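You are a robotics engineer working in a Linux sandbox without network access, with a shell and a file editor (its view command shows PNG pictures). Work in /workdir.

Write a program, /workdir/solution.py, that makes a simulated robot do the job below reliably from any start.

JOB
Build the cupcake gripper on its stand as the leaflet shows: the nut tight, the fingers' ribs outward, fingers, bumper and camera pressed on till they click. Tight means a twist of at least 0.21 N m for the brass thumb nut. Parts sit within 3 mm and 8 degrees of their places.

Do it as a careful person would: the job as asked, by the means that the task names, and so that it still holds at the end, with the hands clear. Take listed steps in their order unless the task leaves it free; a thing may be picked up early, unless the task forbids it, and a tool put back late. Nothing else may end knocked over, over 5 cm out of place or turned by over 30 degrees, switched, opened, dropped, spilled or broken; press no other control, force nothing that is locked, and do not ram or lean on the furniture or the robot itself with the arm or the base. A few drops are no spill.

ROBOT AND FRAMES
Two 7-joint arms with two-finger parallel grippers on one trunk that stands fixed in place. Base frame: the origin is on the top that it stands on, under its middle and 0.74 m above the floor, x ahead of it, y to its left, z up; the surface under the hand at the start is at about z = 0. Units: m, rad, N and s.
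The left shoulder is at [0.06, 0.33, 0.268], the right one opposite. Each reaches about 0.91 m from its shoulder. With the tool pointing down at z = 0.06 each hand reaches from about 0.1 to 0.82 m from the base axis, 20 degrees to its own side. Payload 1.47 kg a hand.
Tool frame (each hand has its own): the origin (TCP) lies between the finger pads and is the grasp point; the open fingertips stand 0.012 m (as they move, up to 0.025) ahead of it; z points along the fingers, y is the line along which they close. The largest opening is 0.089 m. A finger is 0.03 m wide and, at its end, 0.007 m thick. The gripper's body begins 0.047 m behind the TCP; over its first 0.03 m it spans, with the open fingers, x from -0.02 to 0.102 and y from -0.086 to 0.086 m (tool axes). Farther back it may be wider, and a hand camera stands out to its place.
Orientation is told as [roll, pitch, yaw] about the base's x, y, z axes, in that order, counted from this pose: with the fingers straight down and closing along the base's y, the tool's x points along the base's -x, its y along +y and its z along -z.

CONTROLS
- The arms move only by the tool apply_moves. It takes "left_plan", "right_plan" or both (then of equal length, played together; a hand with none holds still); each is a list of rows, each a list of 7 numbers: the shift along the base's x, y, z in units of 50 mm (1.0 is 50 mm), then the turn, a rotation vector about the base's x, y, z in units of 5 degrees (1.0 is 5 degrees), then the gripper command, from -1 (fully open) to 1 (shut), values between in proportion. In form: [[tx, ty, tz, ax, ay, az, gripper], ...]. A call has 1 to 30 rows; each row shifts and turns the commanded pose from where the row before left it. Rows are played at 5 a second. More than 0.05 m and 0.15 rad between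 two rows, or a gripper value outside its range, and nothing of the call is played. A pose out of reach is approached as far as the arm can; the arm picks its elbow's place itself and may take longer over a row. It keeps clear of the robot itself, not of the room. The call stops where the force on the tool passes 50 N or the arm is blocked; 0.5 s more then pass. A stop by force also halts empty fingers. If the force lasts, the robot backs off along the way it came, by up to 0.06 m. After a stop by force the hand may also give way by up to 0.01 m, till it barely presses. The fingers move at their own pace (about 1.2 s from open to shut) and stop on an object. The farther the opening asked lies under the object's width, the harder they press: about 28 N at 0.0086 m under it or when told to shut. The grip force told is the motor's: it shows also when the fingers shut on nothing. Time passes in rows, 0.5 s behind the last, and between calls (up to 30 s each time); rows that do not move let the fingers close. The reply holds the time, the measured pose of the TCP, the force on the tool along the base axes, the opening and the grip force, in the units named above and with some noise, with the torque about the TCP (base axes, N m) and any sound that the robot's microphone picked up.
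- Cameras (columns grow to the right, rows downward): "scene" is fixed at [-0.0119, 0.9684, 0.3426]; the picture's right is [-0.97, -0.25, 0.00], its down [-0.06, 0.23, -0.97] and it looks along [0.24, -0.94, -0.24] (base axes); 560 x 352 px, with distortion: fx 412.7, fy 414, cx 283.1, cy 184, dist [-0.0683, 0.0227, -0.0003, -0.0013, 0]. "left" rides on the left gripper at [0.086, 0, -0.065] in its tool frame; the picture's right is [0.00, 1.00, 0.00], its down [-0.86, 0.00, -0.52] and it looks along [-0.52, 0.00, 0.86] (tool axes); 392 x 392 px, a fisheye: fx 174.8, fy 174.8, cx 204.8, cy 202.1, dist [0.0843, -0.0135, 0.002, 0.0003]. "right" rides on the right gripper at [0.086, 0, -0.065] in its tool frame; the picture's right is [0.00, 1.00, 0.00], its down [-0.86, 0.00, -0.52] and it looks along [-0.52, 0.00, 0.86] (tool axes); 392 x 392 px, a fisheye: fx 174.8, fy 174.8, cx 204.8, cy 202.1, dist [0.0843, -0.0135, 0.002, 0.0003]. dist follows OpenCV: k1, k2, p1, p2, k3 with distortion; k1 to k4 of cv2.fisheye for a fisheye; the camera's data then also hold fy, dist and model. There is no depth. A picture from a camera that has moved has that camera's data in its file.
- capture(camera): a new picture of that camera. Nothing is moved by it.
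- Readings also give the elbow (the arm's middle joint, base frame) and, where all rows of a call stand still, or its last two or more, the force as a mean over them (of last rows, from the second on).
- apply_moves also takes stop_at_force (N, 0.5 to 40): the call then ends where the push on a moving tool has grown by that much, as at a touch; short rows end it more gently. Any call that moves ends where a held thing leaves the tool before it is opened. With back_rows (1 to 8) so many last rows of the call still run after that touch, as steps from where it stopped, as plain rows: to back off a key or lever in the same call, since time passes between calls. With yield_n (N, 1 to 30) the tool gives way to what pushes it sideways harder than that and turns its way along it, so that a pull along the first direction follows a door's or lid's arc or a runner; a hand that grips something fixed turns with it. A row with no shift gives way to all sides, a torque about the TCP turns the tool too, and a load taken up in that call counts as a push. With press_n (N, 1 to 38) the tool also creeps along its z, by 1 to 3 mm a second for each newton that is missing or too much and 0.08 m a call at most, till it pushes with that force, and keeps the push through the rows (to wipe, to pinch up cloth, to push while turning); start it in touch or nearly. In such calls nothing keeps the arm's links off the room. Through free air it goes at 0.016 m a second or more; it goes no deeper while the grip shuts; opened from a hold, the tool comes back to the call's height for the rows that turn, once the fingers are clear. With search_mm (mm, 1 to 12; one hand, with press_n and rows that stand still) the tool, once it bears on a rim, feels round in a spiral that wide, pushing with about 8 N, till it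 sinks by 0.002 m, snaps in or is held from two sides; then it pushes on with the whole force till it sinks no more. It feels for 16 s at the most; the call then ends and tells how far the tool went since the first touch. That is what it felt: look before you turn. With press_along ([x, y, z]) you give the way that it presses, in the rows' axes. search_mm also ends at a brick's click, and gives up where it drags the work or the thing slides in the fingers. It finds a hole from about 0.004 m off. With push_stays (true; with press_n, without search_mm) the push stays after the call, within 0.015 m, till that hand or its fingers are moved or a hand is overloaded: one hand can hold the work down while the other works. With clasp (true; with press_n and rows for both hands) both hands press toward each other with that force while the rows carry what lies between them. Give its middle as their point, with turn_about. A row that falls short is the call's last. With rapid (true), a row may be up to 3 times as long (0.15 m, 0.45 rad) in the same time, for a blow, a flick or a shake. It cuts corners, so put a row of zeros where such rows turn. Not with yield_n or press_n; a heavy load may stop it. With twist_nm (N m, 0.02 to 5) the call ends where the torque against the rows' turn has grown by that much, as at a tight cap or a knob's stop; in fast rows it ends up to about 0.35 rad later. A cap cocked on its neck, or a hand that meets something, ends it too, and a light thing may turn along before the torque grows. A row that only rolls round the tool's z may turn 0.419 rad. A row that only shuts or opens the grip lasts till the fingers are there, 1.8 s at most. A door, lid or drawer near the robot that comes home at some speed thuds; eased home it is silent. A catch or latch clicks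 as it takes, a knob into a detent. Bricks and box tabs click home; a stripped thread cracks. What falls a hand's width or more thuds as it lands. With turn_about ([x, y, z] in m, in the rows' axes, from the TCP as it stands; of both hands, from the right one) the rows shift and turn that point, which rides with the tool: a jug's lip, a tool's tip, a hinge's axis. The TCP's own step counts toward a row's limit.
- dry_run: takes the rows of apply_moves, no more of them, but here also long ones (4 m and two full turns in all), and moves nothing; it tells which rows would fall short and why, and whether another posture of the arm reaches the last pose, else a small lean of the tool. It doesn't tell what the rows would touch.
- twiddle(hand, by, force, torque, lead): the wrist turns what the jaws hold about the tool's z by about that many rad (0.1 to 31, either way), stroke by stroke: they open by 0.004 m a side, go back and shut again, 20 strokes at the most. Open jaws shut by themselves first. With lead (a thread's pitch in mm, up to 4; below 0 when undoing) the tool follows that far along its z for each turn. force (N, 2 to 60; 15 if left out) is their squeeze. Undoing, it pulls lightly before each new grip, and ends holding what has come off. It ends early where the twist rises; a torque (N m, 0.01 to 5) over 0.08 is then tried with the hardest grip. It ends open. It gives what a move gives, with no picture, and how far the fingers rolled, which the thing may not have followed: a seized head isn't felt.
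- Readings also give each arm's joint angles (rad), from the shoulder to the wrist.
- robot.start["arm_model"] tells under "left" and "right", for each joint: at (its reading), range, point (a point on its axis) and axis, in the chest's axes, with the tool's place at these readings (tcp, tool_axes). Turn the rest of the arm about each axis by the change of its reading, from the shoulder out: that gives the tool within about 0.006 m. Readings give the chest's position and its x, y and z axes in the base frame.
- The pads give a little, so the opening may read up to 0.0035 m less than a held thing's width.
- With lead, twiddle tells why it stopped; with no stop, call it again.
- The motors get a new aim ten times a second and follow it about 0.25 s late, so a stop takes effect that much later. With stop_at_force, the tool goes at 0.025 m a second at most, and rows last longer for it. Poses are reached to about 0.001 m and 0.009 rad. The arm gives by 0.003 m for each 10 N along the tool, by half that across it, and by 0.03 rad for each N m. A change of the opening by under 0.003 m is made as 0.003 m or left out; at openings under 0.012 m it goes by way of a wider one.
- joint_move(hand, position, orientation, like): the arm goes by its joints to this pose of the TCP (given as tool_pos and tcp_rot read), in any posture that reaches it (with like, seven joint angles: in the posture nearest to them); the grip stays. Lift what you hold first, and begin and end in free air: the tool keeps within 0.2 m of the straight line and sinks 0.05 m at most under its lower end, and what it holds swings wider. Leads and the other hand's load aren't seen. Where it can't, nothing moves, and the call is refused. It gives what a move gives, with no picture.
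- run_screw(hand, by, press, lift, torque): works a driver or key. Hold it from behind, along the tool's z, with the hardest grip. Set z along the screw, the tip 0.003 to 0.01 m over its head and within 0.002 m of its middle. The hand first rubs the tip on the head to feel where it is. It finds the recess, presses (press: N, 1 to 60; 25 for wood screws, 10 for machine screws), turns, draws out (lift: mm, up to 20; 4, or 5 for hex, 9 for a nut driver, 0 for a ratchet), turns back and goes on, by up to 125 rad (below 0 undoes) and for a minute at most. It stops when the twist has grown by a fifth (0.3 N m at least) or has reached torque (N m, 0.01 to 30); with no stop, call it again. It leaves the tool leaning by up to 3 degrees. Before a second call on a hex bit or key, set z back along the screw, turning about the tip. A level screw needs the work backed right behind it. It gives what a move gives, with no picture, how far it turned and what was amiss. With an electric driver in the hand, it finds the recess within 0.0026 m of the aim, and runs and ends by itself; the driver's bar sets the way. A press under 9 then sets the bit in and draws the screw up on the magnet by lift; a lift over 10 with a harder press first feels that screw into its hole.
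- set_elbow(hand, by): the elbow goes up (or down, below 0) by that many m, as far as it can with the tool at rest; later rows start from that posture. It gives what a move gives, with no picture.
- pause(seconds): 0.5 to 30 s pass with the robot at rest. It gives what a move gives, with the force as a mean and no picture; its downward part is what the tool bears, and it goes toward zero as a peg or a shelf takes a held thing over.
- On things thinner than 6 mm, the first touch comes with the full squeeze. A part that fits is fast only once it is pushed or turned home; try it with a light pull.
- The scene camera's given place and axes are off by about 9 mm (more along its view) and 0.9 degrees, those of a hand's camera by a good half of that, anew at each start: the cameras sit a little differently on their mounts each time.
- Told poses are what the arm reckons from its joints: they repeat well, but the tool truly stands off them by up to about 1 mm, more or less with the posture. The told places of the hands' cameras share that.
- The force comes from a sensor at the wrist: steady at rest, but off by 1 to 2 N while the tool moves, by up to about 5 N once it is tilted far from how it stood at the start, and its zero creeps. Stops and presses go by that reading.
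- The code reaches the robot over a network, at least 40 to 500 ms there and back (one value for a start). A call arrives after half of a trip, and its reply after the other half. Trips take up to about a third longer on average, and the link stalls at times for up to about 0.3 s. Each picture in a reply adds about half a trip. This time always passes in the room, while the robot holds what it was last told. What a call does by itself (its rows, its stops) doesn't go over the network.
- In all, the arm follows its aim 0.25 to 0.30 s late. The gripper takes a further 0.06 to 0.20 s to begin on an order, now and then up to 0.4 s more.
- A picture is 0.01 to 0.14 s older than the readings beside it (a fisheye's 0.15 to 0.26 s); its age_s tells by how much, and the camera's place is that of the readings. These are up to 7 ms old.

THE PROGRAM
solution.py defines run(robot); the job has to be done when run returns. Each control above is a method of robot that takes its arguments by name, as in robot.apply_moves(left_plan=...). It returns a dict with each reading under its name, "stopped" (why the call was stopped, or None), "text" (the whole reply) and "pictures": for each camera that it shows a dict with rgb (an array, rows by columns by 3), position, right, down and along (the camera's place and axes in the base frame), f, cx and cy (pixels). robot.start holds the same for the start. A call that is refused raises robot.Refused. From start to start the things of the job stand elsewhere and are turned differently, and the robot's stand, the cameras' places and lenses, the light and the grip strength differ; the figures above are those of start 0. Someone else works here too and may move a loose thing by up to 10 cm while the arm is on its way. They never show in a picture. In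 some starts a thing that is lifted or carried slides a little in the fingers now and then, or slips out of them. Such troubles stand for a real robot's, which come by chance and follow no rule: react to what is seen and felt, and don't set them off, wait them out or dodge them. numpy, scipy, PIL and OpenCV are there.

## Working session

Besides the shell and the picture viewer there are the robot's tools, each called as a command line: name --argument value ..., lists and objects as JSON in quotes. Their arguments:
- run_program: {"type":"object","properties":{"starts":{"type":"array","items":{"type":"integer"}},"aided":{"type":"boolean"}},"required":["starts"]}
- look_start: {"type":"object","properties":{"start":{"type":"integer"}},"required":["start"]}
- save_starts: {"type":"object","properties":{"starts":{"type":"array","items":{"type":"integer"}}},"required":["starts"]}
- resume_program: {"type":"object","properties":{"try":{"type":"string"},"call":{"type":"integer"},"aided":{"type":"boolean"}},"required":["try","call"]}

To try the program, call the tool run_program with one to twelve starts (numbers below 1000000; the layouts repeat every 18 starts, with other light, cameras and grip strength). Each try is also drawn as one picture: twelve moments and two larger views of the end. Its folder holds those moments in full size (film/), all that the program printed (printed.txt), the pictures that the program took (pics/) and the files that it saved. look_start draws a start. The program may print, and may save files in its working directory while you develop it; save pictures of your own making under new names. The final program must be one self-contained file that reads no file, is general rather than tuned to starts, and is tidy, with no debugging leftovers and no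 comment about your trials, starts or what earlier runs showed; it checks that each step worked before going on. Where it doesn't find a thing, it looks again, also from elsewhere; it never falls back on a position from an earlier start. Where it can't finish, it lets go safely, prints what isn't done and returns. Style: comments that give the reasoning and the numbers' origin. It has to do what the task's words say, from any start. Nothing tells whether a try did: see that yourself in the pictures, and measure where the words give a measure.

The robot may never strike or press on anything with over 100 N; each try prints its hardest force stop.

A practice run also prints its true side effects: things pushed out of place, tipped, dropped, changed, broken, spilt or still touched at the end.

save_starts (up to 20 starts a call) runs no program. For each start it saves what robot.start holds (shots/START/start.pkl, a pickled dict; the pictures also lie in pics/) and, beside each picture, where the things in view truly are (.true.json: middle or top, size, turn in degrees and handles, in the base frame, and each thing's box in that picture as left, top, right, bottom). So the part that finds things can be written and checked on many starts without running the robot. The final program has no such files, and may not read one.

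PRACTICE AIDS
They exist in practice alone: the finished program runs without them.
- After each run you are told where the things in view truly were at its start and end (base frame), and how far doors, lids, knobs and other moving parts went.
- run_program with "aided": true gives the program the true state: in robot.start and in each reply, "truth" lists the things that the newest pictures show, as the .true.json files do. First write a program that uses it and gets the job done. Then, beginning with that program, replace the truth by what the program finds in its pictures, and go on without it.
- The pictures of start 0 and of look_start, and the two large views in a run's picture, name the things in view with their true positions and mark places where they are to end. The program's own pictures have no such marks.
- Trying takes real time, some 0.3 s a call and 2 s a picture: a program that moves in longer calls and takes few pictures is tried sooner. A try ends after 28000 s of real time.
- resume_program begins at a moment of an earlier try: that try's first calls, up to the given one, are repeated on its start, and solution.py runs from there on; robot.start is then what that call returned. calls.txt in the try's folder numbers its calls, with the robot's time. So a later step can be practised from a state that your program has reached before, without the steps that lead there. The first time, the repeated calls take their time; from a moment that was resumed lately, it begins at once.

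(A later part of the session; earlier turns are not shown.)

```bash
cd /workdir && cat src/40_finders.py src/50_arm.py
```

```text
# --------------------------------------------------------------------------
# Finding the stand, the leaflet, the board and the loose parts
# --------------------------------------------------------------------------

ROBOT_BODY = [Thing(MAST, np.eye(4))] + [Thing(COLUMN, flat(0.06, y, 0)) for y in (0.33, -0.33)]


def map_of(view, height, step, known, margin=4 * MM):
    """A view as a map on a level plane, and where nothing known stands in the way on it."""
    half = 1.5 * (view.eye[2] - height)     # out to 56 degrees from straight down
    patch = Patch(view, np.array([*view.eye[:2], height]), half, int(2 * half / step), level=True)
    return patch, patch.shown & ~patch.cover(outlines(view.own + known), margin)


def plate_guesses(view):
    """Grey spots of the plate's size with the table around them, as (score, place)."""
    patch, free = map_of(view, PLATE_TOP, 4 * MM, ROBOT_BODY, 15 * MM)
    radius = np.hypot(*np.indices((81, 81)) - 40) * patch.step
    core, ring = radius < 0.07, abs(radius - 0.135) < 0.02      # the plate's corners are at 0.107
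    grey = np.where(free, patch.evidence('grey'), 0.5).astype(np.float32)
    scores = cv2.filter2D(grey, -1, core / core.sum() - ring / ring.sum(), borderType=cv2.BORDER_REPLICATE)
    peaks = np.argwhere((scores == ndimage.maximum_filter(scores, 41)) & (scores > 0.45))
    return [(scores[row, col], patch.points(col, row)) for row, col in peaks]


def hole_spots(view, centre):
    """The middles of the small dark spots around a place, on the plane of the plate's top."""
    patch = Patch(view, np.array([*centre[:2], PLATE_TOP]), 0.14, 400, level=True)
    light = blurred(patch.rgb.mean(-1), 1)
    depth = 1 - light / (cv2.morphologyEx(light, cv2.MORPH_CLOSE, np.ones((15, 15))) + 1)
    peak = ndimage.maximum_filter(depth, 15)
    labels, count = ndimage.label((depth > 0.5 * peak) & (peak > 0.15))
    usable = patch.shown & ~patch.cover(outlines(view.own), 8 * MM)
    spots = []
    for index, where in enumerate(ndimage.find_objects(labels), 1):
        blob = labels[where] == index
        # The holes are about 5 mm wide.
        if 10 < blob.sum() * (patch.step / MM) ** 2 < 50 and max(blob.shape) < 13 and usable[where].all():
            row, col = ndimage.center_of_mass(depth[where] * blob)
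            spots.append(patch.points(col + where[1].start, row + where[0].start))
    return np.array(spots).reshape(-1, 3)


def hole_grid(spots):
    """The plate's frame (x toward some corner) from the spots, or None. The camera's height
    may be 7 % off before it is calibrated, so the pitch is sought too, and given as a share."""
    if len(spots) < 40:
        return None
    places = spots[:, 0] + 1j * spots[:, 1]
    steps = (HOLE_PITCH * np.arange(0.9, 1.1, 0.01)[:, None] * np.exp(1j * np.arange(0, 90, 0.5) * DEG)).ravel()
    counted = places / steps[:, None]
    phases = np.exp(2j * np.pi * counted.real).mean(1), np.exp(2j * np.pi * counted.imag).mean(1)
    best = np.argmax(np.minimum(abs(phases[0]), abs(phases[1])))
    offset = (np.angle(phases[0][best]) + 1j * np.angle(phases[1][best])) / (2 * np.pi)
    index = np.round(counted[best] - offset)
    index = index[abs(counted[best] - offset - index) < 0.2]
    if len(index) < 40:
        return None
    # The 12 x 12 window that holds most holes must be the only one, or a rim row is unseen.
    start = np.round(index.mean()) + 0.5 + 0.5j
    middles = (start + np.arange(-4, 4)[:, None] + 1j * np.arange(-4, 4)).ravel()
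    off = index - middles[:, None]
    counts = (np.maximum(abs(off.real), abs(off.imag)) < 6).sum(1)
    if counts.max() < 40 or counts.max() - np.sort(counts)[-2] < 3:
        return None
    middle = (middles[counts.argmax()] + offset) * steps[best]
    return flat(middle.real, middle.imag, np.angle(steps[best]) + 45 * DEG), abs(steps[best]) / HOLE_PITCH


def holes_at(spots, plate, scale=1.0):
    """Which spots are holes, and those holes' true places in the stand's frame."""
    square = turn(45 * DEG * EZ)
    index = (carried(inverse(plate), spots) @ square.T)[:, :2] / (HOLE_PITCH * scale)
    nearest = np.floor(index) + 0.5
    good = (abs(index - nearest).max(1) < 0.2) & (abs(nearest).max(1) < 6) & (abs(nearest).min(1) < 5)
    return good, np.column_stack([nearest[good] * HOLE_PITCH, np.full(good.sum(), PLATE_TOP)]) @ square


def calibrate(views, centre):
    """A hand camera sits up to 15 mm and a degree off its told place. Its error and the
    plate's frame follow together from the holes as seen from several sides.
    Gives (correction, plate, holes seen by each view), or None."""
    seen, first = [], None
    for view in views:
        spots = hole_spots(view, centre)
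        grid = hole_grid(spots)
        if grid:
            first = grid[0] if first is None else first
            yaw = yaw_of(first) + wrap(yaw_of(grid[0]) - yaw_of(first), 90 * DEG)
            good, holes = holes_at(spots, flat(*grid[0][:2, 3], yaw), grid[1])
            seen.append((view, holes, view.pixels(spots[good])))
    if len(seen) < 3:
        return None

    def errors(x):
        mount, plate = frame(turn(x[3:6]), x[:3]), flat(*x[6:])
        return [view.pixels(carried(plate, holes), view.told @ mount) - pixels for view, holes, pixels in seen]

    x = np.array([0, 0, 0, 0, 0, 0, *first[:2, 3], yaw_of(first)])
    while len(seen) >= 3:
        x = least_squares(lambda x: np.concatenate([*errors(x)], axis=None), x, loss='soft_l1',
                          f_scale=0.5, x_scale='jac').x
        sizes = [np.median(np.linalg.norm(e, axis=1)) for e in errors(x)]
        if max(sizes) < 1.5:        # pixels; a grid counted a row off is 10 or more out
            sides = np.array([view.told[:2, 0] for view, _, _ in seen])
            if np.linalg.norm(sides.mean(0)) > 0.75:
                return None         # all from one side: the camera's shift and the plate's are one
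            return frame(turn(x[3:6]), x[:3]), flat(*x[6:]), [(view, holes) for view, holes, _ in seen]
        del seen[int(np.argmax(sizes))]
    return None


def bracket_side(plate, seen):
    """The stand's frame: of the plate's four turns, the one whose bracket hides no hole that was seen."""
    def clashes(stand):
        count = 0
        for view, holes in seen:
            holes = carried(plate, holes)
            crossings = holes + (view.eye - holes) * (BRACKET.middle[2] - PLATE_TOP) / (view.eye[2] - PLATE_TOP)
            count += (Thing(Shape(BRACKET), stand).distance(crossings) < 0).sum()
        return count
    return min((plate @ flat(0, 0, k * 90 * DEG) for k in range(4)), key=clashes)


def find_leaflet(views, stand):
    """The leaflet faces the stand, so the nearest point of the largest pale area is on its foot."""
    known, best = ROBOT_BODY + [stand], (0, None)
    for view in views:
        patch, free = map_of(view, 0, 5 * MM, known, 20 * MM)
        labels, count = ndimage.label(ndimage.binary_opening(free & (patch.evidence('white') > 0.5), iterations=4))
        for index in range(1, count + 1):
            points = patch.points(*np.nonzero(labels == index)[::-1]) - stand.pose[:3, 3]
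            away = np.linalg.norm(points, axis=1)
            area = (away < 0.4).sum() * patch.step ** 2
            if area > max(best[0], 0.015):
                best = area, points[away < away.min() + 15 * MM].mean(0)
    if best[1] is None:
        return None
    pose = flat(*(stand.pose[:2, 3] + best[1][:2]), np.arctan2(best[1][1], best[1][0]))
    sights = [Sight(view, pose[:3, 3], 0.4, ['white'], known, size=128) for view in views]
    sights = sorted(sights, key=lambda s: -s.agreement(LEAFLET, pose)[1])[:4]
    for _ in range(3):
        pose = refine(sights, LEAFLET, pose)[0]
    return Thing(LEAFLET, pose) if max(s.agreement(LEAFLET, pose)[0] for s in sights) > 0.7 else None


def find_board(views, known):
    """The board differs little from the table in hue: it is matched as a pattern, a third
    brighter than the table, with four dark slots 50 mm apart."""
    best = (0.6, None)
    for view in views:
        patch, free = map_of(view, 15 * MM, 4 * MM, known)
        plain = free & (np.maximum(patch.evidence('orange'), patch.evidence('white')) < 0.5)
        red = np.where(plain, patch.rgb[..., 0] / view.table[0], 1).astype(np.float32)
        red = np.pad(red, 33, constant_values=1)
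        offsets = (np.indices((67, 67))[::-1] - 33).transpose(1, 2, 0) * patch.step @ patch.axes[:2, :2].T
        for yaw in np.arange(0, 180, 5) * DEG:
            along, across = abs(offsets @ turn(yaw * EZ)[:2, :2]).transpose(2, 0, 1) / MM
            slots = (abs(abs(along - 50) - 25) < 6.5) & (across < 9.5)
            pattern = blurred(1 + 0.35 * ((along < 112) & (across < 33)) - 0.9 * slots, 0.7)
            scores = cv2.matchTemplate(red, pattern, cv2.TM_CCOEFF_NORMED)
            row, col = np.unravel_index(scores.argmax(), scores.shape)
            if scores.max() > best[0]:
                best = scores.max(), Thing(BOARD, flat(*patch.points(col, row)[:2], yaw))
    return best[1]


def blobs(view, kind, known):
    """Places where a view shows about as much of a kind's paint as one part or a few would."""
    patch, free = map_of(view, 12 * MM, view.eye[2] / 200, known)
    paint = ndimage.binary_opening(free & (patch.evidence(kind.paints[0]) > 0.5), iterations=1)
    labels, count = ndimage.label(paint)
    places = []
    for index, where in enumerate(ndimage.find_objects(labels), 1):
        rows, cols = np.nonzero(labels[where] == index)
        if 0.15 < len(rows) * patch.step ** 2 / kind.shape.radius ** 2 < 10:
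            places.append(patch.points(cols.mean() + where[1].start, rows.mean() + where[0].start))
    return places


# --------------------------------------------------------------------------
# The arms: kinematics, and room to move
# --------------------------------------------------------------------------

FINGERS_DOWN = np.diag([-1.0, 1.0, -1.0])       # the tool's axes at roll, pitch and yaw 0
LIMIT_MARGIN = 0.15     # rad; nearer to a joint's end the arm swings its elbow about


class Arm:
    """One arm as the chain of joint axes in robot.start. All methods take stacks of postures."""

    def __init__(self, start, hand):
        model = start['arm_model'][hand]
        chest = frame(np.array(start['chest axes']).T, start['chest position'])
        self.at = np.array(model['at'])
        self.low, self.high = np.array(model['range']).T + [[LIMIT_MARGIN], [-LIMIT_MARGIN]]
        self.low[3] = 0.55      # the elbow is straight at 0.40
        self.points = carried(chest, np.array(model['point']))
        self.axes = np.array([chest[:3, :3] @ unit(a) for a in model['axis']])
        self.tool = chest @ frame(np.array(model['tool_axes']).T, model['tcp'])
        self.crosses = np.array([np.cross(np.eye(3), a) for a in self.axes])
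        self.shoulder = self.points[0]

    def chain(self, q):
        """The tool's frames, and a point on each joint's axis and that axis."""
        q = np.atleast_2d(q)
        sines, versines = np.sin(q - self.at)[..., None, None], 1 - np.cos(q - self.at)[..., None, None]
        turns = np.eye(3) + sines * self.crosses + versines * (self.crosses @ self.crosses)
        link = np.tile(np.eye(4), (len(q), 1, 1))
        points, axes = np.empty((2, len(q), 7, 3))
        for j in range(7):
            points[:, j], axes[:, j] = carried(link, self.points[j:j + 1])[:, 0], link[:, :3, :3] @ self.axes[j]
            link[:, :3, :3] = link[:, :3, :3] @ turns[:, j]
            link[:, :3, 3] = points[:, j] - link[:, :3, :3] @ self.points[j]
        return link @ self.tool, points, axes

    def reach(self, target, q, rounds, swivel=None):
        """Least-norm steps toward a pose, as the robot's own controller takes them. With
        `swivel`, the spare freedom draws the third joint there. Gives postures and which are good."""
        q = np.array(q, float)
        for done in range(rounds):
            tool, points, axes = self.chain(q)
            error = np.hstack([target[:3, 3] - tool[:, :3, 3], 0.3 * Rotation.from_matrix(
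                target[:3, :3] @ tool[:, :3, :3].transpose(0, 2, 1)).as_rotvec()])
            jacobian = np.concatenate([np.cross(axes, tool[:, None, :3, 3] - points), 0.3 * axes], 2)
            step = np.zeros_like(q)
            if swivel is not None and done < rounds - 6:
                step[:, 2] = 0.5 * (swivel - q[:, 2])
            square = jacobian.transpose(0, 2, 1) @ jacobian + 1e-4 * np.eye(6)
            step += (jacobian @ np.linalg.solve(square, (error - (step[:, None] @ jacobian)[:, 0])[..., None]))[..., 0]
            q += step / np.maximum(1, abs(step).max(1, keepdims=True) / 0.4)
        if swivel is not None:
            q = wrap(q - (self.low + self.high) / 2) + (self.low + self.high) / 2
        return q, (np.linalg.norm(error, axis=1) < MM) & self.allows(q)

    def allows(self, q):
        return ((q > self.low) & (q < self.high)).all(-1)

    def azimuth(self, point):
        """The first joint's angle that faces a point."""
        return np.arctan2(point[1] - self.shoulder[1], point[0] - self.shoulder[0]) * np.sign(self.axes[0, 2])

    def postures(self, target):
        """Postures for a pose, the most natural first: elbow up, wrist straight, joints off their ends."""
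        wrist = target[:3, 3] - 0.247 * target[:3, 2]       # the wrist's axis lies 76 mm beside this
        if np.linalg.norm(wrist - self.shoulder) > 0.73:
            return np.zeros((0, 7))
        seeds = np.array([[self.azimuth(wrist), 0.1, swivel, 1.9, roll, 1.1, 0]
                          for swivel in (0, -0.7, 0.7, -1.4, 1.4) for roll in (0, -1.5, 1.5, 3)])
        tool = self.chain(seeds)[0]
        seeds[:, 6] = np.arctan2(tool[:, :3, 1] @ target[:3, 0], tool[:, :3, 0] @ target[:3, 0])
        seeds[:, 6] *= np.sign(self.axes[6] @ self.tool[:3, 2])
        q, good = self.reach(target, seeds, 30, swivel=seeds[:, 2])
        q = q[good][np.unique(q[good].round(1), axis=0, return_index=True)[1]]
        return q[np.argsort(self.strain(q))]

    def strain(self, q):
        room = np.minimum(q - self.low, self.high - q)
        return abs(q[..., 2]) + 0.5 * abs(q[..., 4]) + 0.1 * abs(q[..., 6]) + 3 * np.maximum(0, 0.4 - room).sum(-1)

    def follow(self, q, poses):
        """The postures that straight moves through these poses lead to from each of q,
        as [pose, q], and which of q get through."""
        trail, good = [], np.ones(len(q), bool)
        for pose in poses:
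            moved, fine = self.reach(pose, q, 5)
            good &= fine & (abs(moved - q).max(1) < 0.4)
            q = moved
            trail.append(q)
        return np.array(trail), good

    def links(self, q):
        """The tool's frames, and the middles of the balls that stand for the links."""
        tool, points, axes = self.chain(q)
        along = ((points[:, 3] - points[:, 4]) * axes[:, 4]).sum(1, keepdims=True)
        bend = points[:, 4] + along * axes[:, 4]            # where the forearm turns onto its axis
        heel = tool[:, :3, 3] - 0.247 * tool[:, :3, 2]
        stretches = ((points[:, 1], points[:, 2], 6), (points[:, 3], bend, 2), (0.8 * bend + 0.2 * points[:, 4], points[:, 4], 7),
                     (heel, points[:, 6], 3))
        return tool, np.concatenate([np.linspace(a, b, n, axis=1) for a, b, n in stretches], axis=1)


# Upper arm, elbow, forearm, wrist.
LINK_RADII = np.array([65] * 6 + [70, 60] + [50] * 6 + [55] + [50, 50, 45]) * MM
UPPER_ARM, FOREARM_ON = slice(0, 6), slice(6, None)
LINK_BALL = Shape(rod(55, (-50, 50), 'white', sides=8))

PALM_SKIN = PALM.skin(18 * MM)
JAW_SKINS = JAW.pieces[0].skin(6 * MM), JAW.pieces[1].skin(14 * MM)


def hand_points(opening):
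    """Points on the gripper (tool frame) and their radii; the sparse ones have 3 mm to spare."""
    pads, links = (np.vstack([carried(jaw, skin) for jaw in jaw_frames(opening)]) for skin in JAW_SKINS)
    points = np.vstack([pads, links, PALM_SKIN])
    return points, np.where(np.arange(len(points)) < len(pads), 0, 3 * MM)


def gaps(points, radii, things, enough=0.04, table=True):
    """For each set of balls [set, ball], its least distance from the things and the table."""
    radii = np.broadcast_to(radii, points.shape[:2])
    least = np.minimum((points[..., 2] - radii).min(1) if table else np.full(len(points), enough), enough)
    low, high, widest = points.min((0, 1)), points.max((0, 1)), radii.max()
    for thing in things:
        middle, reach = thing.middle, thing.shape.radius + enough
        if np.linalg.norm(middle - middle.clip(low, high)) < reach + widest:
            near = ((points - middle) ** 2).sum(-1) < (reach + radii) ** 2
            np.minimum.at(least, np.nonzero(near)[0], thing.distance(points[near]) - radii[near])
    return least


def ball_gaps(points, radii, others, other_radii):
    """The same against other balls [set, ball]."""
    squares = (points ** 2).sum(-1)[..., None] + (others ** 2).sum(-1)[:, None] - 2 * points @ others.transpose(0, 2, 1)
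    return (np.sqrt(squares.clip(0)) - radii[:, None] - other_radii).min((1, 2))


def straight(a, b, step=0.01, angle=0.08):
    """Poses on the straight way from a to b, without a."""
    twist = rotation_between(a, b)
    shift = b[:3, 3] - a[:3, 3]
    count = max(1, int(np.ceil(max(np.linalg.norm(shift) / step, np.linalg.norm(twist) / angle) - 1e-6)))
    return [frame(turn(t * twist) @ a[:3, :3], a[:3, 3] + t * shift) for t in np.arange(1, count + 1) / count]


def through(poses, step=0.01):
    """Poses along a chain of straight ways, with its start."""
    return np.array([poses[0]] + [p for a, b in zip(poses, poses[1:]) for p in straight(a, b, step)])


class Room:
    """What one arm, with its hand at an opening and perhaps a load, has to keep clear of."""

    def __init__(self, arm, things, opening, load=None, other_arm=None):
        self.arm, self.things, self.other_arm = arm, things, other_arm
        self.points, self.radii = hand_points(opening)
        if load is not None:
            self.points, self.radii = np.vstack([self.points, load]), np.r_[self.radii, np.zeros(len(load))]

    def hand_gaps(self, tools):
        return gaps(carried(tools, self.points), self.radii, self.things)

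    def body_gaps(self, q):
        """The links against the things, and links and hand against the robot itself."""
        tool, balls = self.arm.links(q)
        hand, radii = carried(tool, self.points[::3]), self.radii[::3] + 8 * MM
        least = np.minimum.reduce([
            gaps(balls[:, FOREARM_ON], LINK_RADII[FOREARM_ON], self.things),
            gaps(balls[:, UPPER_ARM], LINK_RADII[UPPER_ARM],
                 [t for t in self.things if np.linalg.norm(t.pose[:2, 3] - self.arm.shoulder[:2]) > 0.02]),
            gaps(hand, radii, ROBOT_BODY, table=False),
            ball_gaps(hand, radii, balls[:, :12], LINK_RADII[:12] - 10 * MM),
            ball_gaps(balls[:, 13:], LINK_RADII[13:], balls[:, :3], LINK_RADII[:3])])
        if self.other_arm is not None:
            others, other_radii = self.other_arm
            least = np.minimum(least, ball_gaps(np.hstack([balls, hand]), np.r_[LINK_RADII, radii],
                                                others[None], other_radii + 20 * MM))
        return least

    def is_free(self, a, b, ends):
        """Whether the straight way in joint space keeps 30 mm clear. Near one of the `ends`
        (place, gap) that has less, it need only get better by 1 mm in 6."""
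        q = np.linspace(a, b, int(abs(b - a).max() / 0.025) + 2)
        for part in (q[len(q) % 5::5], q):      # a coarse pass first: most bad ways fail on it
            if len(part):
                tool = self.arm.chain(part)[0]
                wanted = np.min([gap - 2 * MM + np.linalg.norm(tool[:, :3, 3] - place, axis=1) / 6
                                 for place, gap in ends], axis=0).clip(max=0.03)
                if (self.hand_gaps(tool) < wanted).any() or (self.body_gaps(part) < self.leeway).any():
                    return False
        return True

    def route(self, start, goal):
        """Postures from start to goal between which the joints can move straight, or None."""
        arm, both = self.arm, np.array([start, goal])
        tools = arm.chain(both)[0]
        ends = list(zip(tools[:, :3, 3], self.hand_gaps(tools)))
        self.leeway = min(5 * MM, self.body_gaps(both).min() - 2 * MM)
        nodes = [start, goal]
        for q, tool in zip(both, tools):
            # Stops on the way: straight above either end, and drawn in toward a high posture.
            trail, _ = arm.follow([q], [shifted(tool, h * EZ) for h in np.arange(1, 14) * 0.02])
            nodes += [s for s in trail[2::3, 0] if arm.allows(s)]
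            for first, last in ((q[0], q[6]), (q[0], goal[6]), (0.0, q[6])):
                high = np.array([first, *HIGH_POSTURE, last])
                nodes += [high, (q + high) / 2]
        nodes = np.array(nodes)
        lengths = np.linalg.norm((nodes[:, None] - nodes) * (1, 1, 0.7, 0.7, 0.4, 0.4, 0.25), axis=2) + 0.15
        checked = set()
        for _ in range(150):
            before = dijkstra(lengths, indices=0, return_predecessors=True)[1]
            if before[1] < 0:
                return None
            way = [1]
            while way[0]:
                way.insert(0, before[way[0]])
            for i, j in zip(way, way[1:]):
                if (i, j) not in checked and not self.is_free(nodes[i], nodes[j], ends):
                    lengths[i, j] = lengths[j, i] = np.inf
                    break
                checked.add((i, j))
            else:
                return nodes[way]
        return None


HIGH_POSTURE = [-0.6, 0, 2.05, 0, 1.69]     # joints 2 to 6: fingers down, 0.4 m up, 0.3 m out
```

```bash
cd /workdir && cat src/60_plan.py dev/plantest.py dev/load.py
```

```text
# --------------------------------------------------------------------------
# Planning one move of a part: where to take it, with which hand, and where to put it
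# --------------------------------------------------------------------------

class Step:
    """One step of the leaflet. `pinches` are the kind's pinches for it, `tips` the heights on
    the part where the fingertips may end. Above the table: `rim` is where the part's underside
    meets what it goes onto, `depth` where the hand takes it, `seat` where it ends."""

    def __init__(self, kind, pinches, tips, rim, depth, seat, press, clicks=False):
        self.kind, self.pinches = KINDS[kind], KINDS[kind].pinches[pinches]
        self.tips, self.rim, self.depth, self.seat = (np.array(v) * MM for v in (tips, rim, depth, seat))
        self.press, self.clicks = press, clicks


# The disc is let go on the stud, since the mounts are in the jaws' way below that. The nut
# slides down to where the thread takes. Clicks take 20 to 25 N; a loose fit only needs feeling for.
STEPS = [Step('hub', slice(2), (2, 4), 122, 66, 66, 8),
         Step('mount', slice(1), (16, 17.5, 19), 81, 68, 68, 10),
         Step('disc', slice(12), (3, 4.5), 122, 96.5, 87, 8),
         Step('nut', slice(12), (4, 6), 122, 103, 96, 8),
         Step('bumper', slice(12), (3, 6), 122, 114, 114, 20, clicks=True),
         Step('finger', slice(1), (30,), 106, 97, 97, 25, clicks=True),
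         Step('camera', slice(12), (20,), 50, 40, 40, 25, clicks=True)]

LEAST_GAP = 1.4 * MM        # for the pads: parts and stand are known to about 1 mm
HOVER = 0.06                # the way back from a grip; from there the camera sees the part whole
MOST_LEAN = 66 * DEG        # of the tool from straight down


def grip_frame(pinch, approach, side, along=0.0, depth=0.0):
    """The tool in the part's frame, the pads' tips `depth` past the pinch's point."""
    closing = side * pinch.axis
    across = np.cross(closing, approach)
    return frame(np.column_stack([across, closing, approach]),
                 pinch.point + along * across + (depth - tip_ahead(pinch.reads)) * approach)


def fitting_grips(step):
    """The grips from above by which a part is put in its place, as (pinch, frames, worths)."""
    for pinch, side in itertools.product(step.pinches, (1, -1)):
        frames = [grip_frame(pinch, -EZ, side, depth=pinch.point[2] - tips) for tips in step.tips]
        yield pinch, np.array(frames), 1 - 0.1 * np.arange(len(frames))


def turning_angle(pinch, rest, new_rest):
    """By how much a part turns about the jaws' line from one rest to the other, or None if it can't."""
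    up, new_up = rest[2, :3], new_rest[2, :3]
    if abs(up @ pinch.axis) > 0.35 or abs((up - new_up) @ pinch.axis) > 0.35:
        return None
    angle = np.arctan2(np.cross(up, new_up) @ pinch.axis, up @ new_up - (up @ pinch.axis) * (new_up @ pinch.axis))
    return angle if abs(angle) < 2 * MOST_LEAN - 20 * DEG else None


def moves_to_upright(kind):
    """For each rest, how often the part has to be turned over till it is upright."""
    links = [[any(turning_angle(p, a, b) is not None for p in kind.pinches) for b in kind.rests] for a in kind.rests]
    return dijkstra(np.array(links, float), indices=0)


def moving_grips(part, new_rest):
    """Grips by which a part can be set down in a rest, the least leaning first."""
    kind, found = part.kind, []
    rest = frame(part.pose[:3, :3], (0, 0, part.pose[2, 3]))
    offsets = np.array(list(itertools.product(np.arange(-12, 13, 2), np.arange(-3, 20)))) * MM
    for pinch in kind.pinches:
        angle = turning_angle(pinch, rest, kind.rests[new_rest])
        if angle is None:
            continue
        down = -unit(rest[2, :3] - (rest[2, :3] @ pinch.axis) * pinch.axis)
        for lean in angle / 2 + np.array([0, 10, -10, 20, -20, 35, -35, 45, -45, 55, -55, 65, -65]) * DEG:
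            worst = max(abs(lean), abs(lean - angle))
            if worst < MOST_LEAN and (pinch.width < 0.07 or worst < DEG):
                found += [(worst / 1.5 - pinch.worth, len(found) + n, pinch, turn(lean * pinch.axis) @ down, side)
                          for n, side in enumerate((1, -1))]
    for _, _, pinch, approach, side in sorted(found, key=lambda f: f[:2]):
        base = grip_frame(pinch, approach, side)
        across, ahead = (pinch.patch @ base[:3, [0, 2]]).T[:, None] - offsets.T[..., None]
        covered = ((abs(across) < PAD_HALF_WIDTH) & (ahead < 0) & (ahead > -PAD_LENGTH)).mean(1)
        worths = covered - 15 * abs(offsets[:, 0]) - 3 * offsets[:, 1]
        frames = np.tile(base, (len(offsets), 1, 1))
        frames[:, :3, 3] += offsets @ base[:3, [0, 2]].T
        tips = carried(frames, np.array([(x, y, tip_ahead(pinch.reads)) for x in (-0.015, 0.015)
                                         for y in np.array([-1, 1]) * (pinch.width / 2 + 7 * MM)]))
        good = (covered > 0.3) & ((pinch.width < 0.07) | (offsets[:, 0] == 0))
        for lying in (rest, kind.rests[new_rest]):
            good &= (tips @ lying[2, :3] + lying[2, 3]).min(1) > LEAST_GAP + 0.1 * MM
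        best = np.nonzero(good)[0][np.argsort(-worths[good])][:60]
        if len(best):
            yield pinch, frames[best], worths[best]


class Reach:
    """One visit of a hand, to take a part or to leave it: the tool's poses on the way in and
    on the way out, the postures at their far ends, and how wide the jaws stand while empty."""

    def __init__(self, hand, way_in, way_out, opening, first, last, cost):
        self.hand, self.way_in, self.way_out, self.opening = hand, way_in, way_out, opening
        self.first, self.last, self.cost = first, last, cost

    @property
    def tool(self):
        return self.way_in[-1]


class Move:
    """A part's move: its grip, the two visits, where it ends, and whether that is its place."""

    def __init__(self, pinch, grip, take, leave, goal, final):
        self.pinch, self.grip, self.take, self.leave, self.goal, self.final = pinch, grip, take, leave, goal, final


class Planner:
    """Plans for one part among the things as they now stand."""

    def __init__(self, arms, parked, things, stand, spots, failed):
        self.arms, self.parked, self.things, self.stand = arms, parked, things, stand
        self.spots, self.failed = spots, failed      # free places on the table; (hand, pose) that failed
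        self.seat_visits = {}

    def room(self, hand, opening, extra=(), load=None):
        return Room(self.arms[hand], self.things + list(extra), opening, load, self.parked[hand])

    def visit(self, hand, way_in, way_out, opening, gap):
        """The best posture in which an arm gets along both ways, as a Reach, or None."""
        arm, tool = self.arms[hand], way_in[-1]
        if any(h == hand and np.linalg.norm(p[:3, 3] - tool[:3, 3]) < 0.015
               and np.linalg.norm(rotation_between(p, tool)) < 8 * DEG for h, p in self.failed):
            return None
        q = arm.postures(tool)
        if not len(q):
            return None
        inward, good_in = arm.follow(q, through(way_in[::-1], 0.015))
        outward, good_out = arm.follow(q, through(way_out, 0.015))
        room, best = self.room(hand, opening), None
        for index in np.nonzero(good_in & good_out)[0][:8]:
            trail = np.vstack([inward[:, index], outward[:, index]])
            body = room.body_gaps(trail).min()
            cost = arm.strain(trail).max() + 60 * max(0, 0.015 - body) + 200 * max(0, 5 * MM - gap)
            if body > 0 and (best is None or cost < best.cost):
                best = Reach(hand, way_in, way_out, opening, inward[-1, index], outward[-1, index], cost)
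                if body > 0.015:
                    break
        return best

    def takes(self, part, pinch, frames, worths, hands=HANDS):
        """For the best of these grips that has room: (grip, visit) for each hand that reaches it."""
        tools, best = part.pose @ frames, None
        shut = self.room(HANDS[0], pinch.reads).hand_gaps(tools)
        tools, frames, worths, shut = (v[shut > LEAST_GAP] for v in (tools, frames, worths, shut))
        for spare in (20, 12, 7) if len(tools) else ():
            opening = min(OPEN, pinch.width + spare * MM)
            gap = np.minimum(shut, self.room(HANDS[0], opening, [part]).hand_gaps(tools))
            scores = np.where(gap > LEAST_GAP, worths + 60 * gap.clip(max=4 * MM) + spare / 200, -np.inf)
            if scores.max() > (best[0] if best else -np.inf):
                best = scores.max(), scores.argmax(), opening, gap[scores.argmax()]
        if best is None:
            return []
        _, index, opening, gap = best
        tool, grip = tools[index], frames[index]
        back = -tool[:3, 2]
        outward = unit((part.middle - self.stand.pose[:3, 3]) * (1, 1, 0))
        ways_in = [[shifted(tool, HOVER * back), tool], [shifted(tool, HOVER * EZ), tool],
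                   [shifted(tool, HOVER * EZ + 0.04 * outward), shifted(tool, 0.04 * outward), tool]]
        empty = self.room(HANDS[0], opening, [part])
        way_in = next((w for w in ways_in if empty.hand_gaps(through(w, 5 * MM)).min() > LEAST_GAP), None)
        # A part may touch its neighbour as it lies, or lie partly under the bracket.
        loaded = self.room(HANDS[0], pinch.reads, load=carried(inverse(grip), part.kind.skin))
        least = min(loaded.hand_gaps(tool[None])[0], 0) - 0.7 * MM
        aside = 3 * MM * EZ + 0.03 * outward
        ways_out = [[tool, shifted(tool, HOVER * EZ)], [tool, shifted(tool, aside), shifted(tool, aside + HOVER * EZ)],
                    [tool, shifted(tool, HOVER * unit(back + EZ))]]
        way_out = next((w for w in ways_out if loaded.hand_gaps(through(w, 4 * MM)).min() > least), None)
        if way_in is None or way_out is None:
            return []
        # The table is known better than anything else, so nearness to it costs nothing.
        gap = min(gaps(carried(tool[None], empty.points), empty.radii, self.things, table=False)[0], 5 * MM)
        visits = [self.visit(hand, way_in, way_out, opening, gap) for hand in hands]
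        return sorted(((grip, v) for v in visits if v), key=lambda pair: pair[1].cost)

    def leaves(self, hand, kind, pinch, grip, goal, rise):
        """The visit that brings a part down to a goal from `rise` above and backs off, or None."""
        tool = goal @ grip
        way_in = [shifted(tool, rise * EZ), tool]
        way_out = [tool, shifted(tool, -max(rise, HOVER) * tool[:3, 2])]
        gap = self.room(hand, pinch.reads).hand_gaps(through(way_in)).min()
        for spare in (16, 10, 6) if gap > LEAST_GAP else ():
            opening = min(OPEN, pinch.width + spare * MM)
            free = self.room(hand, opening, [Thing(kind.shape, goal)]).hand_gaps(through(way_out)).min()
            if free > LEAST_GAP:
                return self.visit(hand, way_in, way_out, opening, min(gap, free))
        return None

    def connects(self, part, move):
        load = carried(inverse(move.grip), part.kind.skin)
        return self.room(move.take.hand, move.pinch.reads, load=load).route(move.take.last, move.leave.first) is not None

    def fitting(self, part, step, seats, first_only=False):
        """The best move of an upright part straight to one of the seats, or None."""
        moves, rise = [], step.rim - step.depth + 0.04
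        for pinch, frames, worths in fitting_grips(step):
            for grip, take in self.takes(part, pinch, frames, worths):
                for seat in seats:
                    goal = shifted(seat, (step.depth - step.seat) * EZ)
                    key = (take.hand, *np.round(goal @ grip, 3).ravel())
                    if key not in self.seat_visits:
                        self.seat_visits[key] = self.leaves(take.hand, part.kind, pinch, grip, goal, rise)
                    if self.seat_visits[key]:
                        moves.append(Move(pinch, grip, take, self.seat_visits[key], goal, True))
            if moves and first_only:
                return moves[0]
        moves.sort(key=lambda m: m.take.cost + 2 * m.leave.cost + 0.2 * np.linalg.norm(m.take.last - m.leave.first))
        return next((m for m in moves[:8] if self.connects(part, m)), None)

    def better_rests(self, part):
        counts = moves_to_upright(part.kind)
        return [r for r in np.argsort(counts) if counts[r] < counts[part.kind.rest_of(part.pose)]]

    def gets_on(self, part, step, seats):
        """Whether a part that lay so could then be fitted, or at least turned toward upright."""
        if part.kind.rest_of(part.pose) == 0:
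            return self.fitting(part, step, seats, first_only=True) is not None
        return any(self.takes(part, *grips) for rest in self.better_rests(part)
                   for grips in itertools.islice(moving_grips(part, rest), 8))

    def setting_down(self, part, rest, step, seats):
        """A move to a free place on the table, in a given rest, from where the job gets on."""
        kind, tried = part.kind, 0
        for pinch, frames, worths in moving_grips(part, rest):
            for grip, take in self.takes(part, pinch, frames, worths):
                load = carried(inverse(grip), kind.skin)
                loaded = self.room(take.hand, pinch.reads, load=load)
                for spot in self.spots:
                    goals = [kind.lying(rest, spot, yaw) for yaw in np.arange(0, 360, 30) * DEG]
                    clear = gaps(carried(np.array(goals) @ grip, loaded.points), loaded.radii, self.things, table=False)
                    moves = [Move(pinch, grip, take, self.leaves(take.hand, kind, pinch, grip, goal, 0.05), goal, False)
                             for goal, gap in zip(goals, clear) if gap > 0.012]
                    moves = sorted((m for m in moves if m.leave),
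                                   key=lambda m: m.leave.cost + 0.3 * np.linalg.norm(take.last - m.leave.first))
                    for move in moves[:4]:
                        if self.gets_on(Part(kind, move.goal, 0), step, seats) and self.connects(part, move):
                            return move
                tried += 1
                if tried == 4:
                    return None
        return None

    def next_move(self, part, step, seats, straight_in=True):
        """Fit the part if that can be done now; else turn it toward upright; else move it into the open."""
        rest = part.kind.rest_of(part.pose)
        move = self.fitting(part, step, seats) if rest == 0 and straight_in else None
        for new_rest in self.better_rests(part) + [rest]:
            move = move or self.setting_down(part, new_rest, step, seats)
        return move
exec(open('dev/load.py').read())
import time
from maps import things
STANDS={6:(0.29,-0.08,0),7:(0.56,-0.037,-90),8:(0.34,0.07,0),9:(0.29,-0.02,45),10:(0.56,-0.037,-90),11:(0.262,0.007,45)}
def world(n):
    T=things(n); b=[t for t in T if 'board' in t['name']]; lf=[t for t in T if 'leaf' in t['name']][0]
    if b: a=(b[0]['yaw']+90)*DEG; S=np.array(b[0]['centre'])-turn(a*EZ)@[-0.09,0.235,0]
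    else: a=STANDS[n][2]*DEG; S=np.array([*STANDS[n][:2],0])
    stand=Thing(STAND,flat(S[0],S[1],a-135*DEG)); board=Thing(BOARD,flat(S[0],S[1],a)@flat(-0.09,0.235,np.pi/2))
    leaf=Thing(LEAFLET,flat(*lf['centre'][:2],(lf['yaw']+90)*DEG)@frame(pos=(-0.0965,0,0)))
    return stand,board,leaf,[Part(*truepose(t),0) for t in T if 'leaf' not in t['name'] and 'board' not in t['name']]
def spots_for(things_,stand):
    g=np.array([(x,y,0.008) for x in np.arange(0.16,0.62,0.02) for y in np.arange(-0.45,0.46,0.02)])
    c=gaps(g[:,None],0,things_,0.13,table=False); sc=c-0.25*np.linalg.norm(g-stand.pose[:3,3],axis=1); out=[]
    for i in np.argsort(-sc):
        if c[i]>0.055 and all(np.linalg.norm(g[i]-o)>0.09 for o in out): out.append(g[i])
    return out[:6]
if __name__=='__main__':
  for n in map(int,sys.argv[1:]):
    s=pickle.load(open(f'shots/{n}/start.pkl','rb')); A={h:Arm(s,h) for h in HANDS}
    stand,board,leaf,parts=world(n); hub=stand.pose@flat(0,0,45*DEG); line=f'{n}:'; t0=time.time()
    for step in STEPS:
        k=step.kind
        seats={'hub':[hub@flat(0,0,a*90*DEG,step.seat) for a in range(4)],'mount':[hub@flat(0,0,a*90*DEG)@flat(0.044,0,0,step.seat) for a in range(4)]}
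        seats['finger']=seats['mount']; seats=seats.get(k.name) or [stand.pose@flat(0.08*(k.name=='camera'),0,a*30*DEG,step.seat) for a in range(12)]
        for P in [p for p in parts if p.kind is k]:
            line+=' '+k.name[:3]+'['
            for it in range(4):
                th=ROBOT_BODY+[stand,board,leaf]+[p for p in parts if p is not P]
                t=time.time(); m=Planner(A,{h:None for h in HANDS},th,stand,spots_for(th,stand),[]).next_move(P,step,seats)
                if m is None: line+=f'FAIL@{P.middle.round(3)}'; P.pose=shifted(P.pose,[5,0,0]); break
                lean=np.arccos(-m.take.tool[2,2].clip(-1,1))/DEG
                line+=f"{m.take.hand[0]}{'' if m.final else 'p%d'%k.pinches.index(m.pinch)}{'/%d'%lean if lean>3 else ''}{'(c%.1f)'%m.take.cost if m.take.cost>1.5 else ''}{'(t%.0f)'%(time.time()-t) if time.time()-t>6 else ''}{'' if m.final else ','}"
                P.pose=m.goal
                if m.final:
                    P.pose=shifted(m.goal,(step.seat-step.depth)*EZ); seats=[q for q in seats if np.linalg.norm(q[:3,3]-P.pose[:3,3])>0.01]; break
            line+=']'
    print(line,round(time.time()-t0),flush=True)
import glob,sys,pickle,json
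sys.path.insert(0,'/workdir/dev')
for f in sorted(glob.glob('/workdir/src/[0-9]*.py')): exec(compile(open(f).read(),f,'exec'))
from view import grid,wr
def overlay(patch,things,col=(255,255,0),zoom=1,gain=1.0):
    im=cv2.resize(np.clip(patch.rgb*gain,0,255).astype('u1'),None,fx=zoom,fy=zoom,interpolation=cv2.INTER_CUBIC)
    for t in things:
        for p in t.shape.pieces:
            P=carried(t.pose,p.corners); S=(patch.spots(P)+0.5)*zoom-0.5
            if len(S)<len(P): continue
            S=np.round(S.clip(-5000,5000)*16).astype(int); h=p.hull; eye=(patch.view.eye-t.pose[:3,3])@t.pose[:3,:3]
            front=h.equations[:,:3]@eye+h.equations[:,3]>0
            for i,s in enumerate(h.simplices):
                for k,j in enumerate(h.neighbors[i]):
                    c=h.equations[i,:3]@h.equations[j,:3]
                    if front[i] and (not front[j] or c<0.8):
                        a,b=np.delete(s,k); cv2.line(im,tuple(S[a].tolist()),tuple(S[b].tolist()),col,1,cv2.LINE_AA,4)
    return im
def toolpose(r,h): return frame(Rotation.from_euler('xyz',r[h+'_tcp_rot']).as_matrix()@np.diag([-1.,1,-1]),r[h+'_tool_pos'])
def truepose(t):
    k=[k for n,k in KINDS.items() if t['name'].endswith(n) or (n=='hub' and 'hub' in t['name'])][0]; c=np.array(t['centre']); a=t['yaw']*DEG
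    if k.name=='finger' and t['tilt']>45:
        A=np.array([np.cos(a),np.sin(a),0]); B=np.cross(EZ,A); R=np.c_[A,EZ,-B]; return k,frame(R,c+0.0025*A+0.039*B+[0,0,0.001])
    if k.name=='camera' and t['tilt']>45:
        A=np.array([np.cos(a),np.sin(a),0]); return k,frame(np.c_[-EZ,np.cross(EZ,A),A],c-0.0215*A)
    P=flat(c[0],c[1],a,t['foot_top_z'][0])
    if k.name=='mount': P=P@frame(pos=(0.003,0,0))
    if k.name=='finger': P=P@frame(pos=(0.0025,0,0))
    return k,P
```

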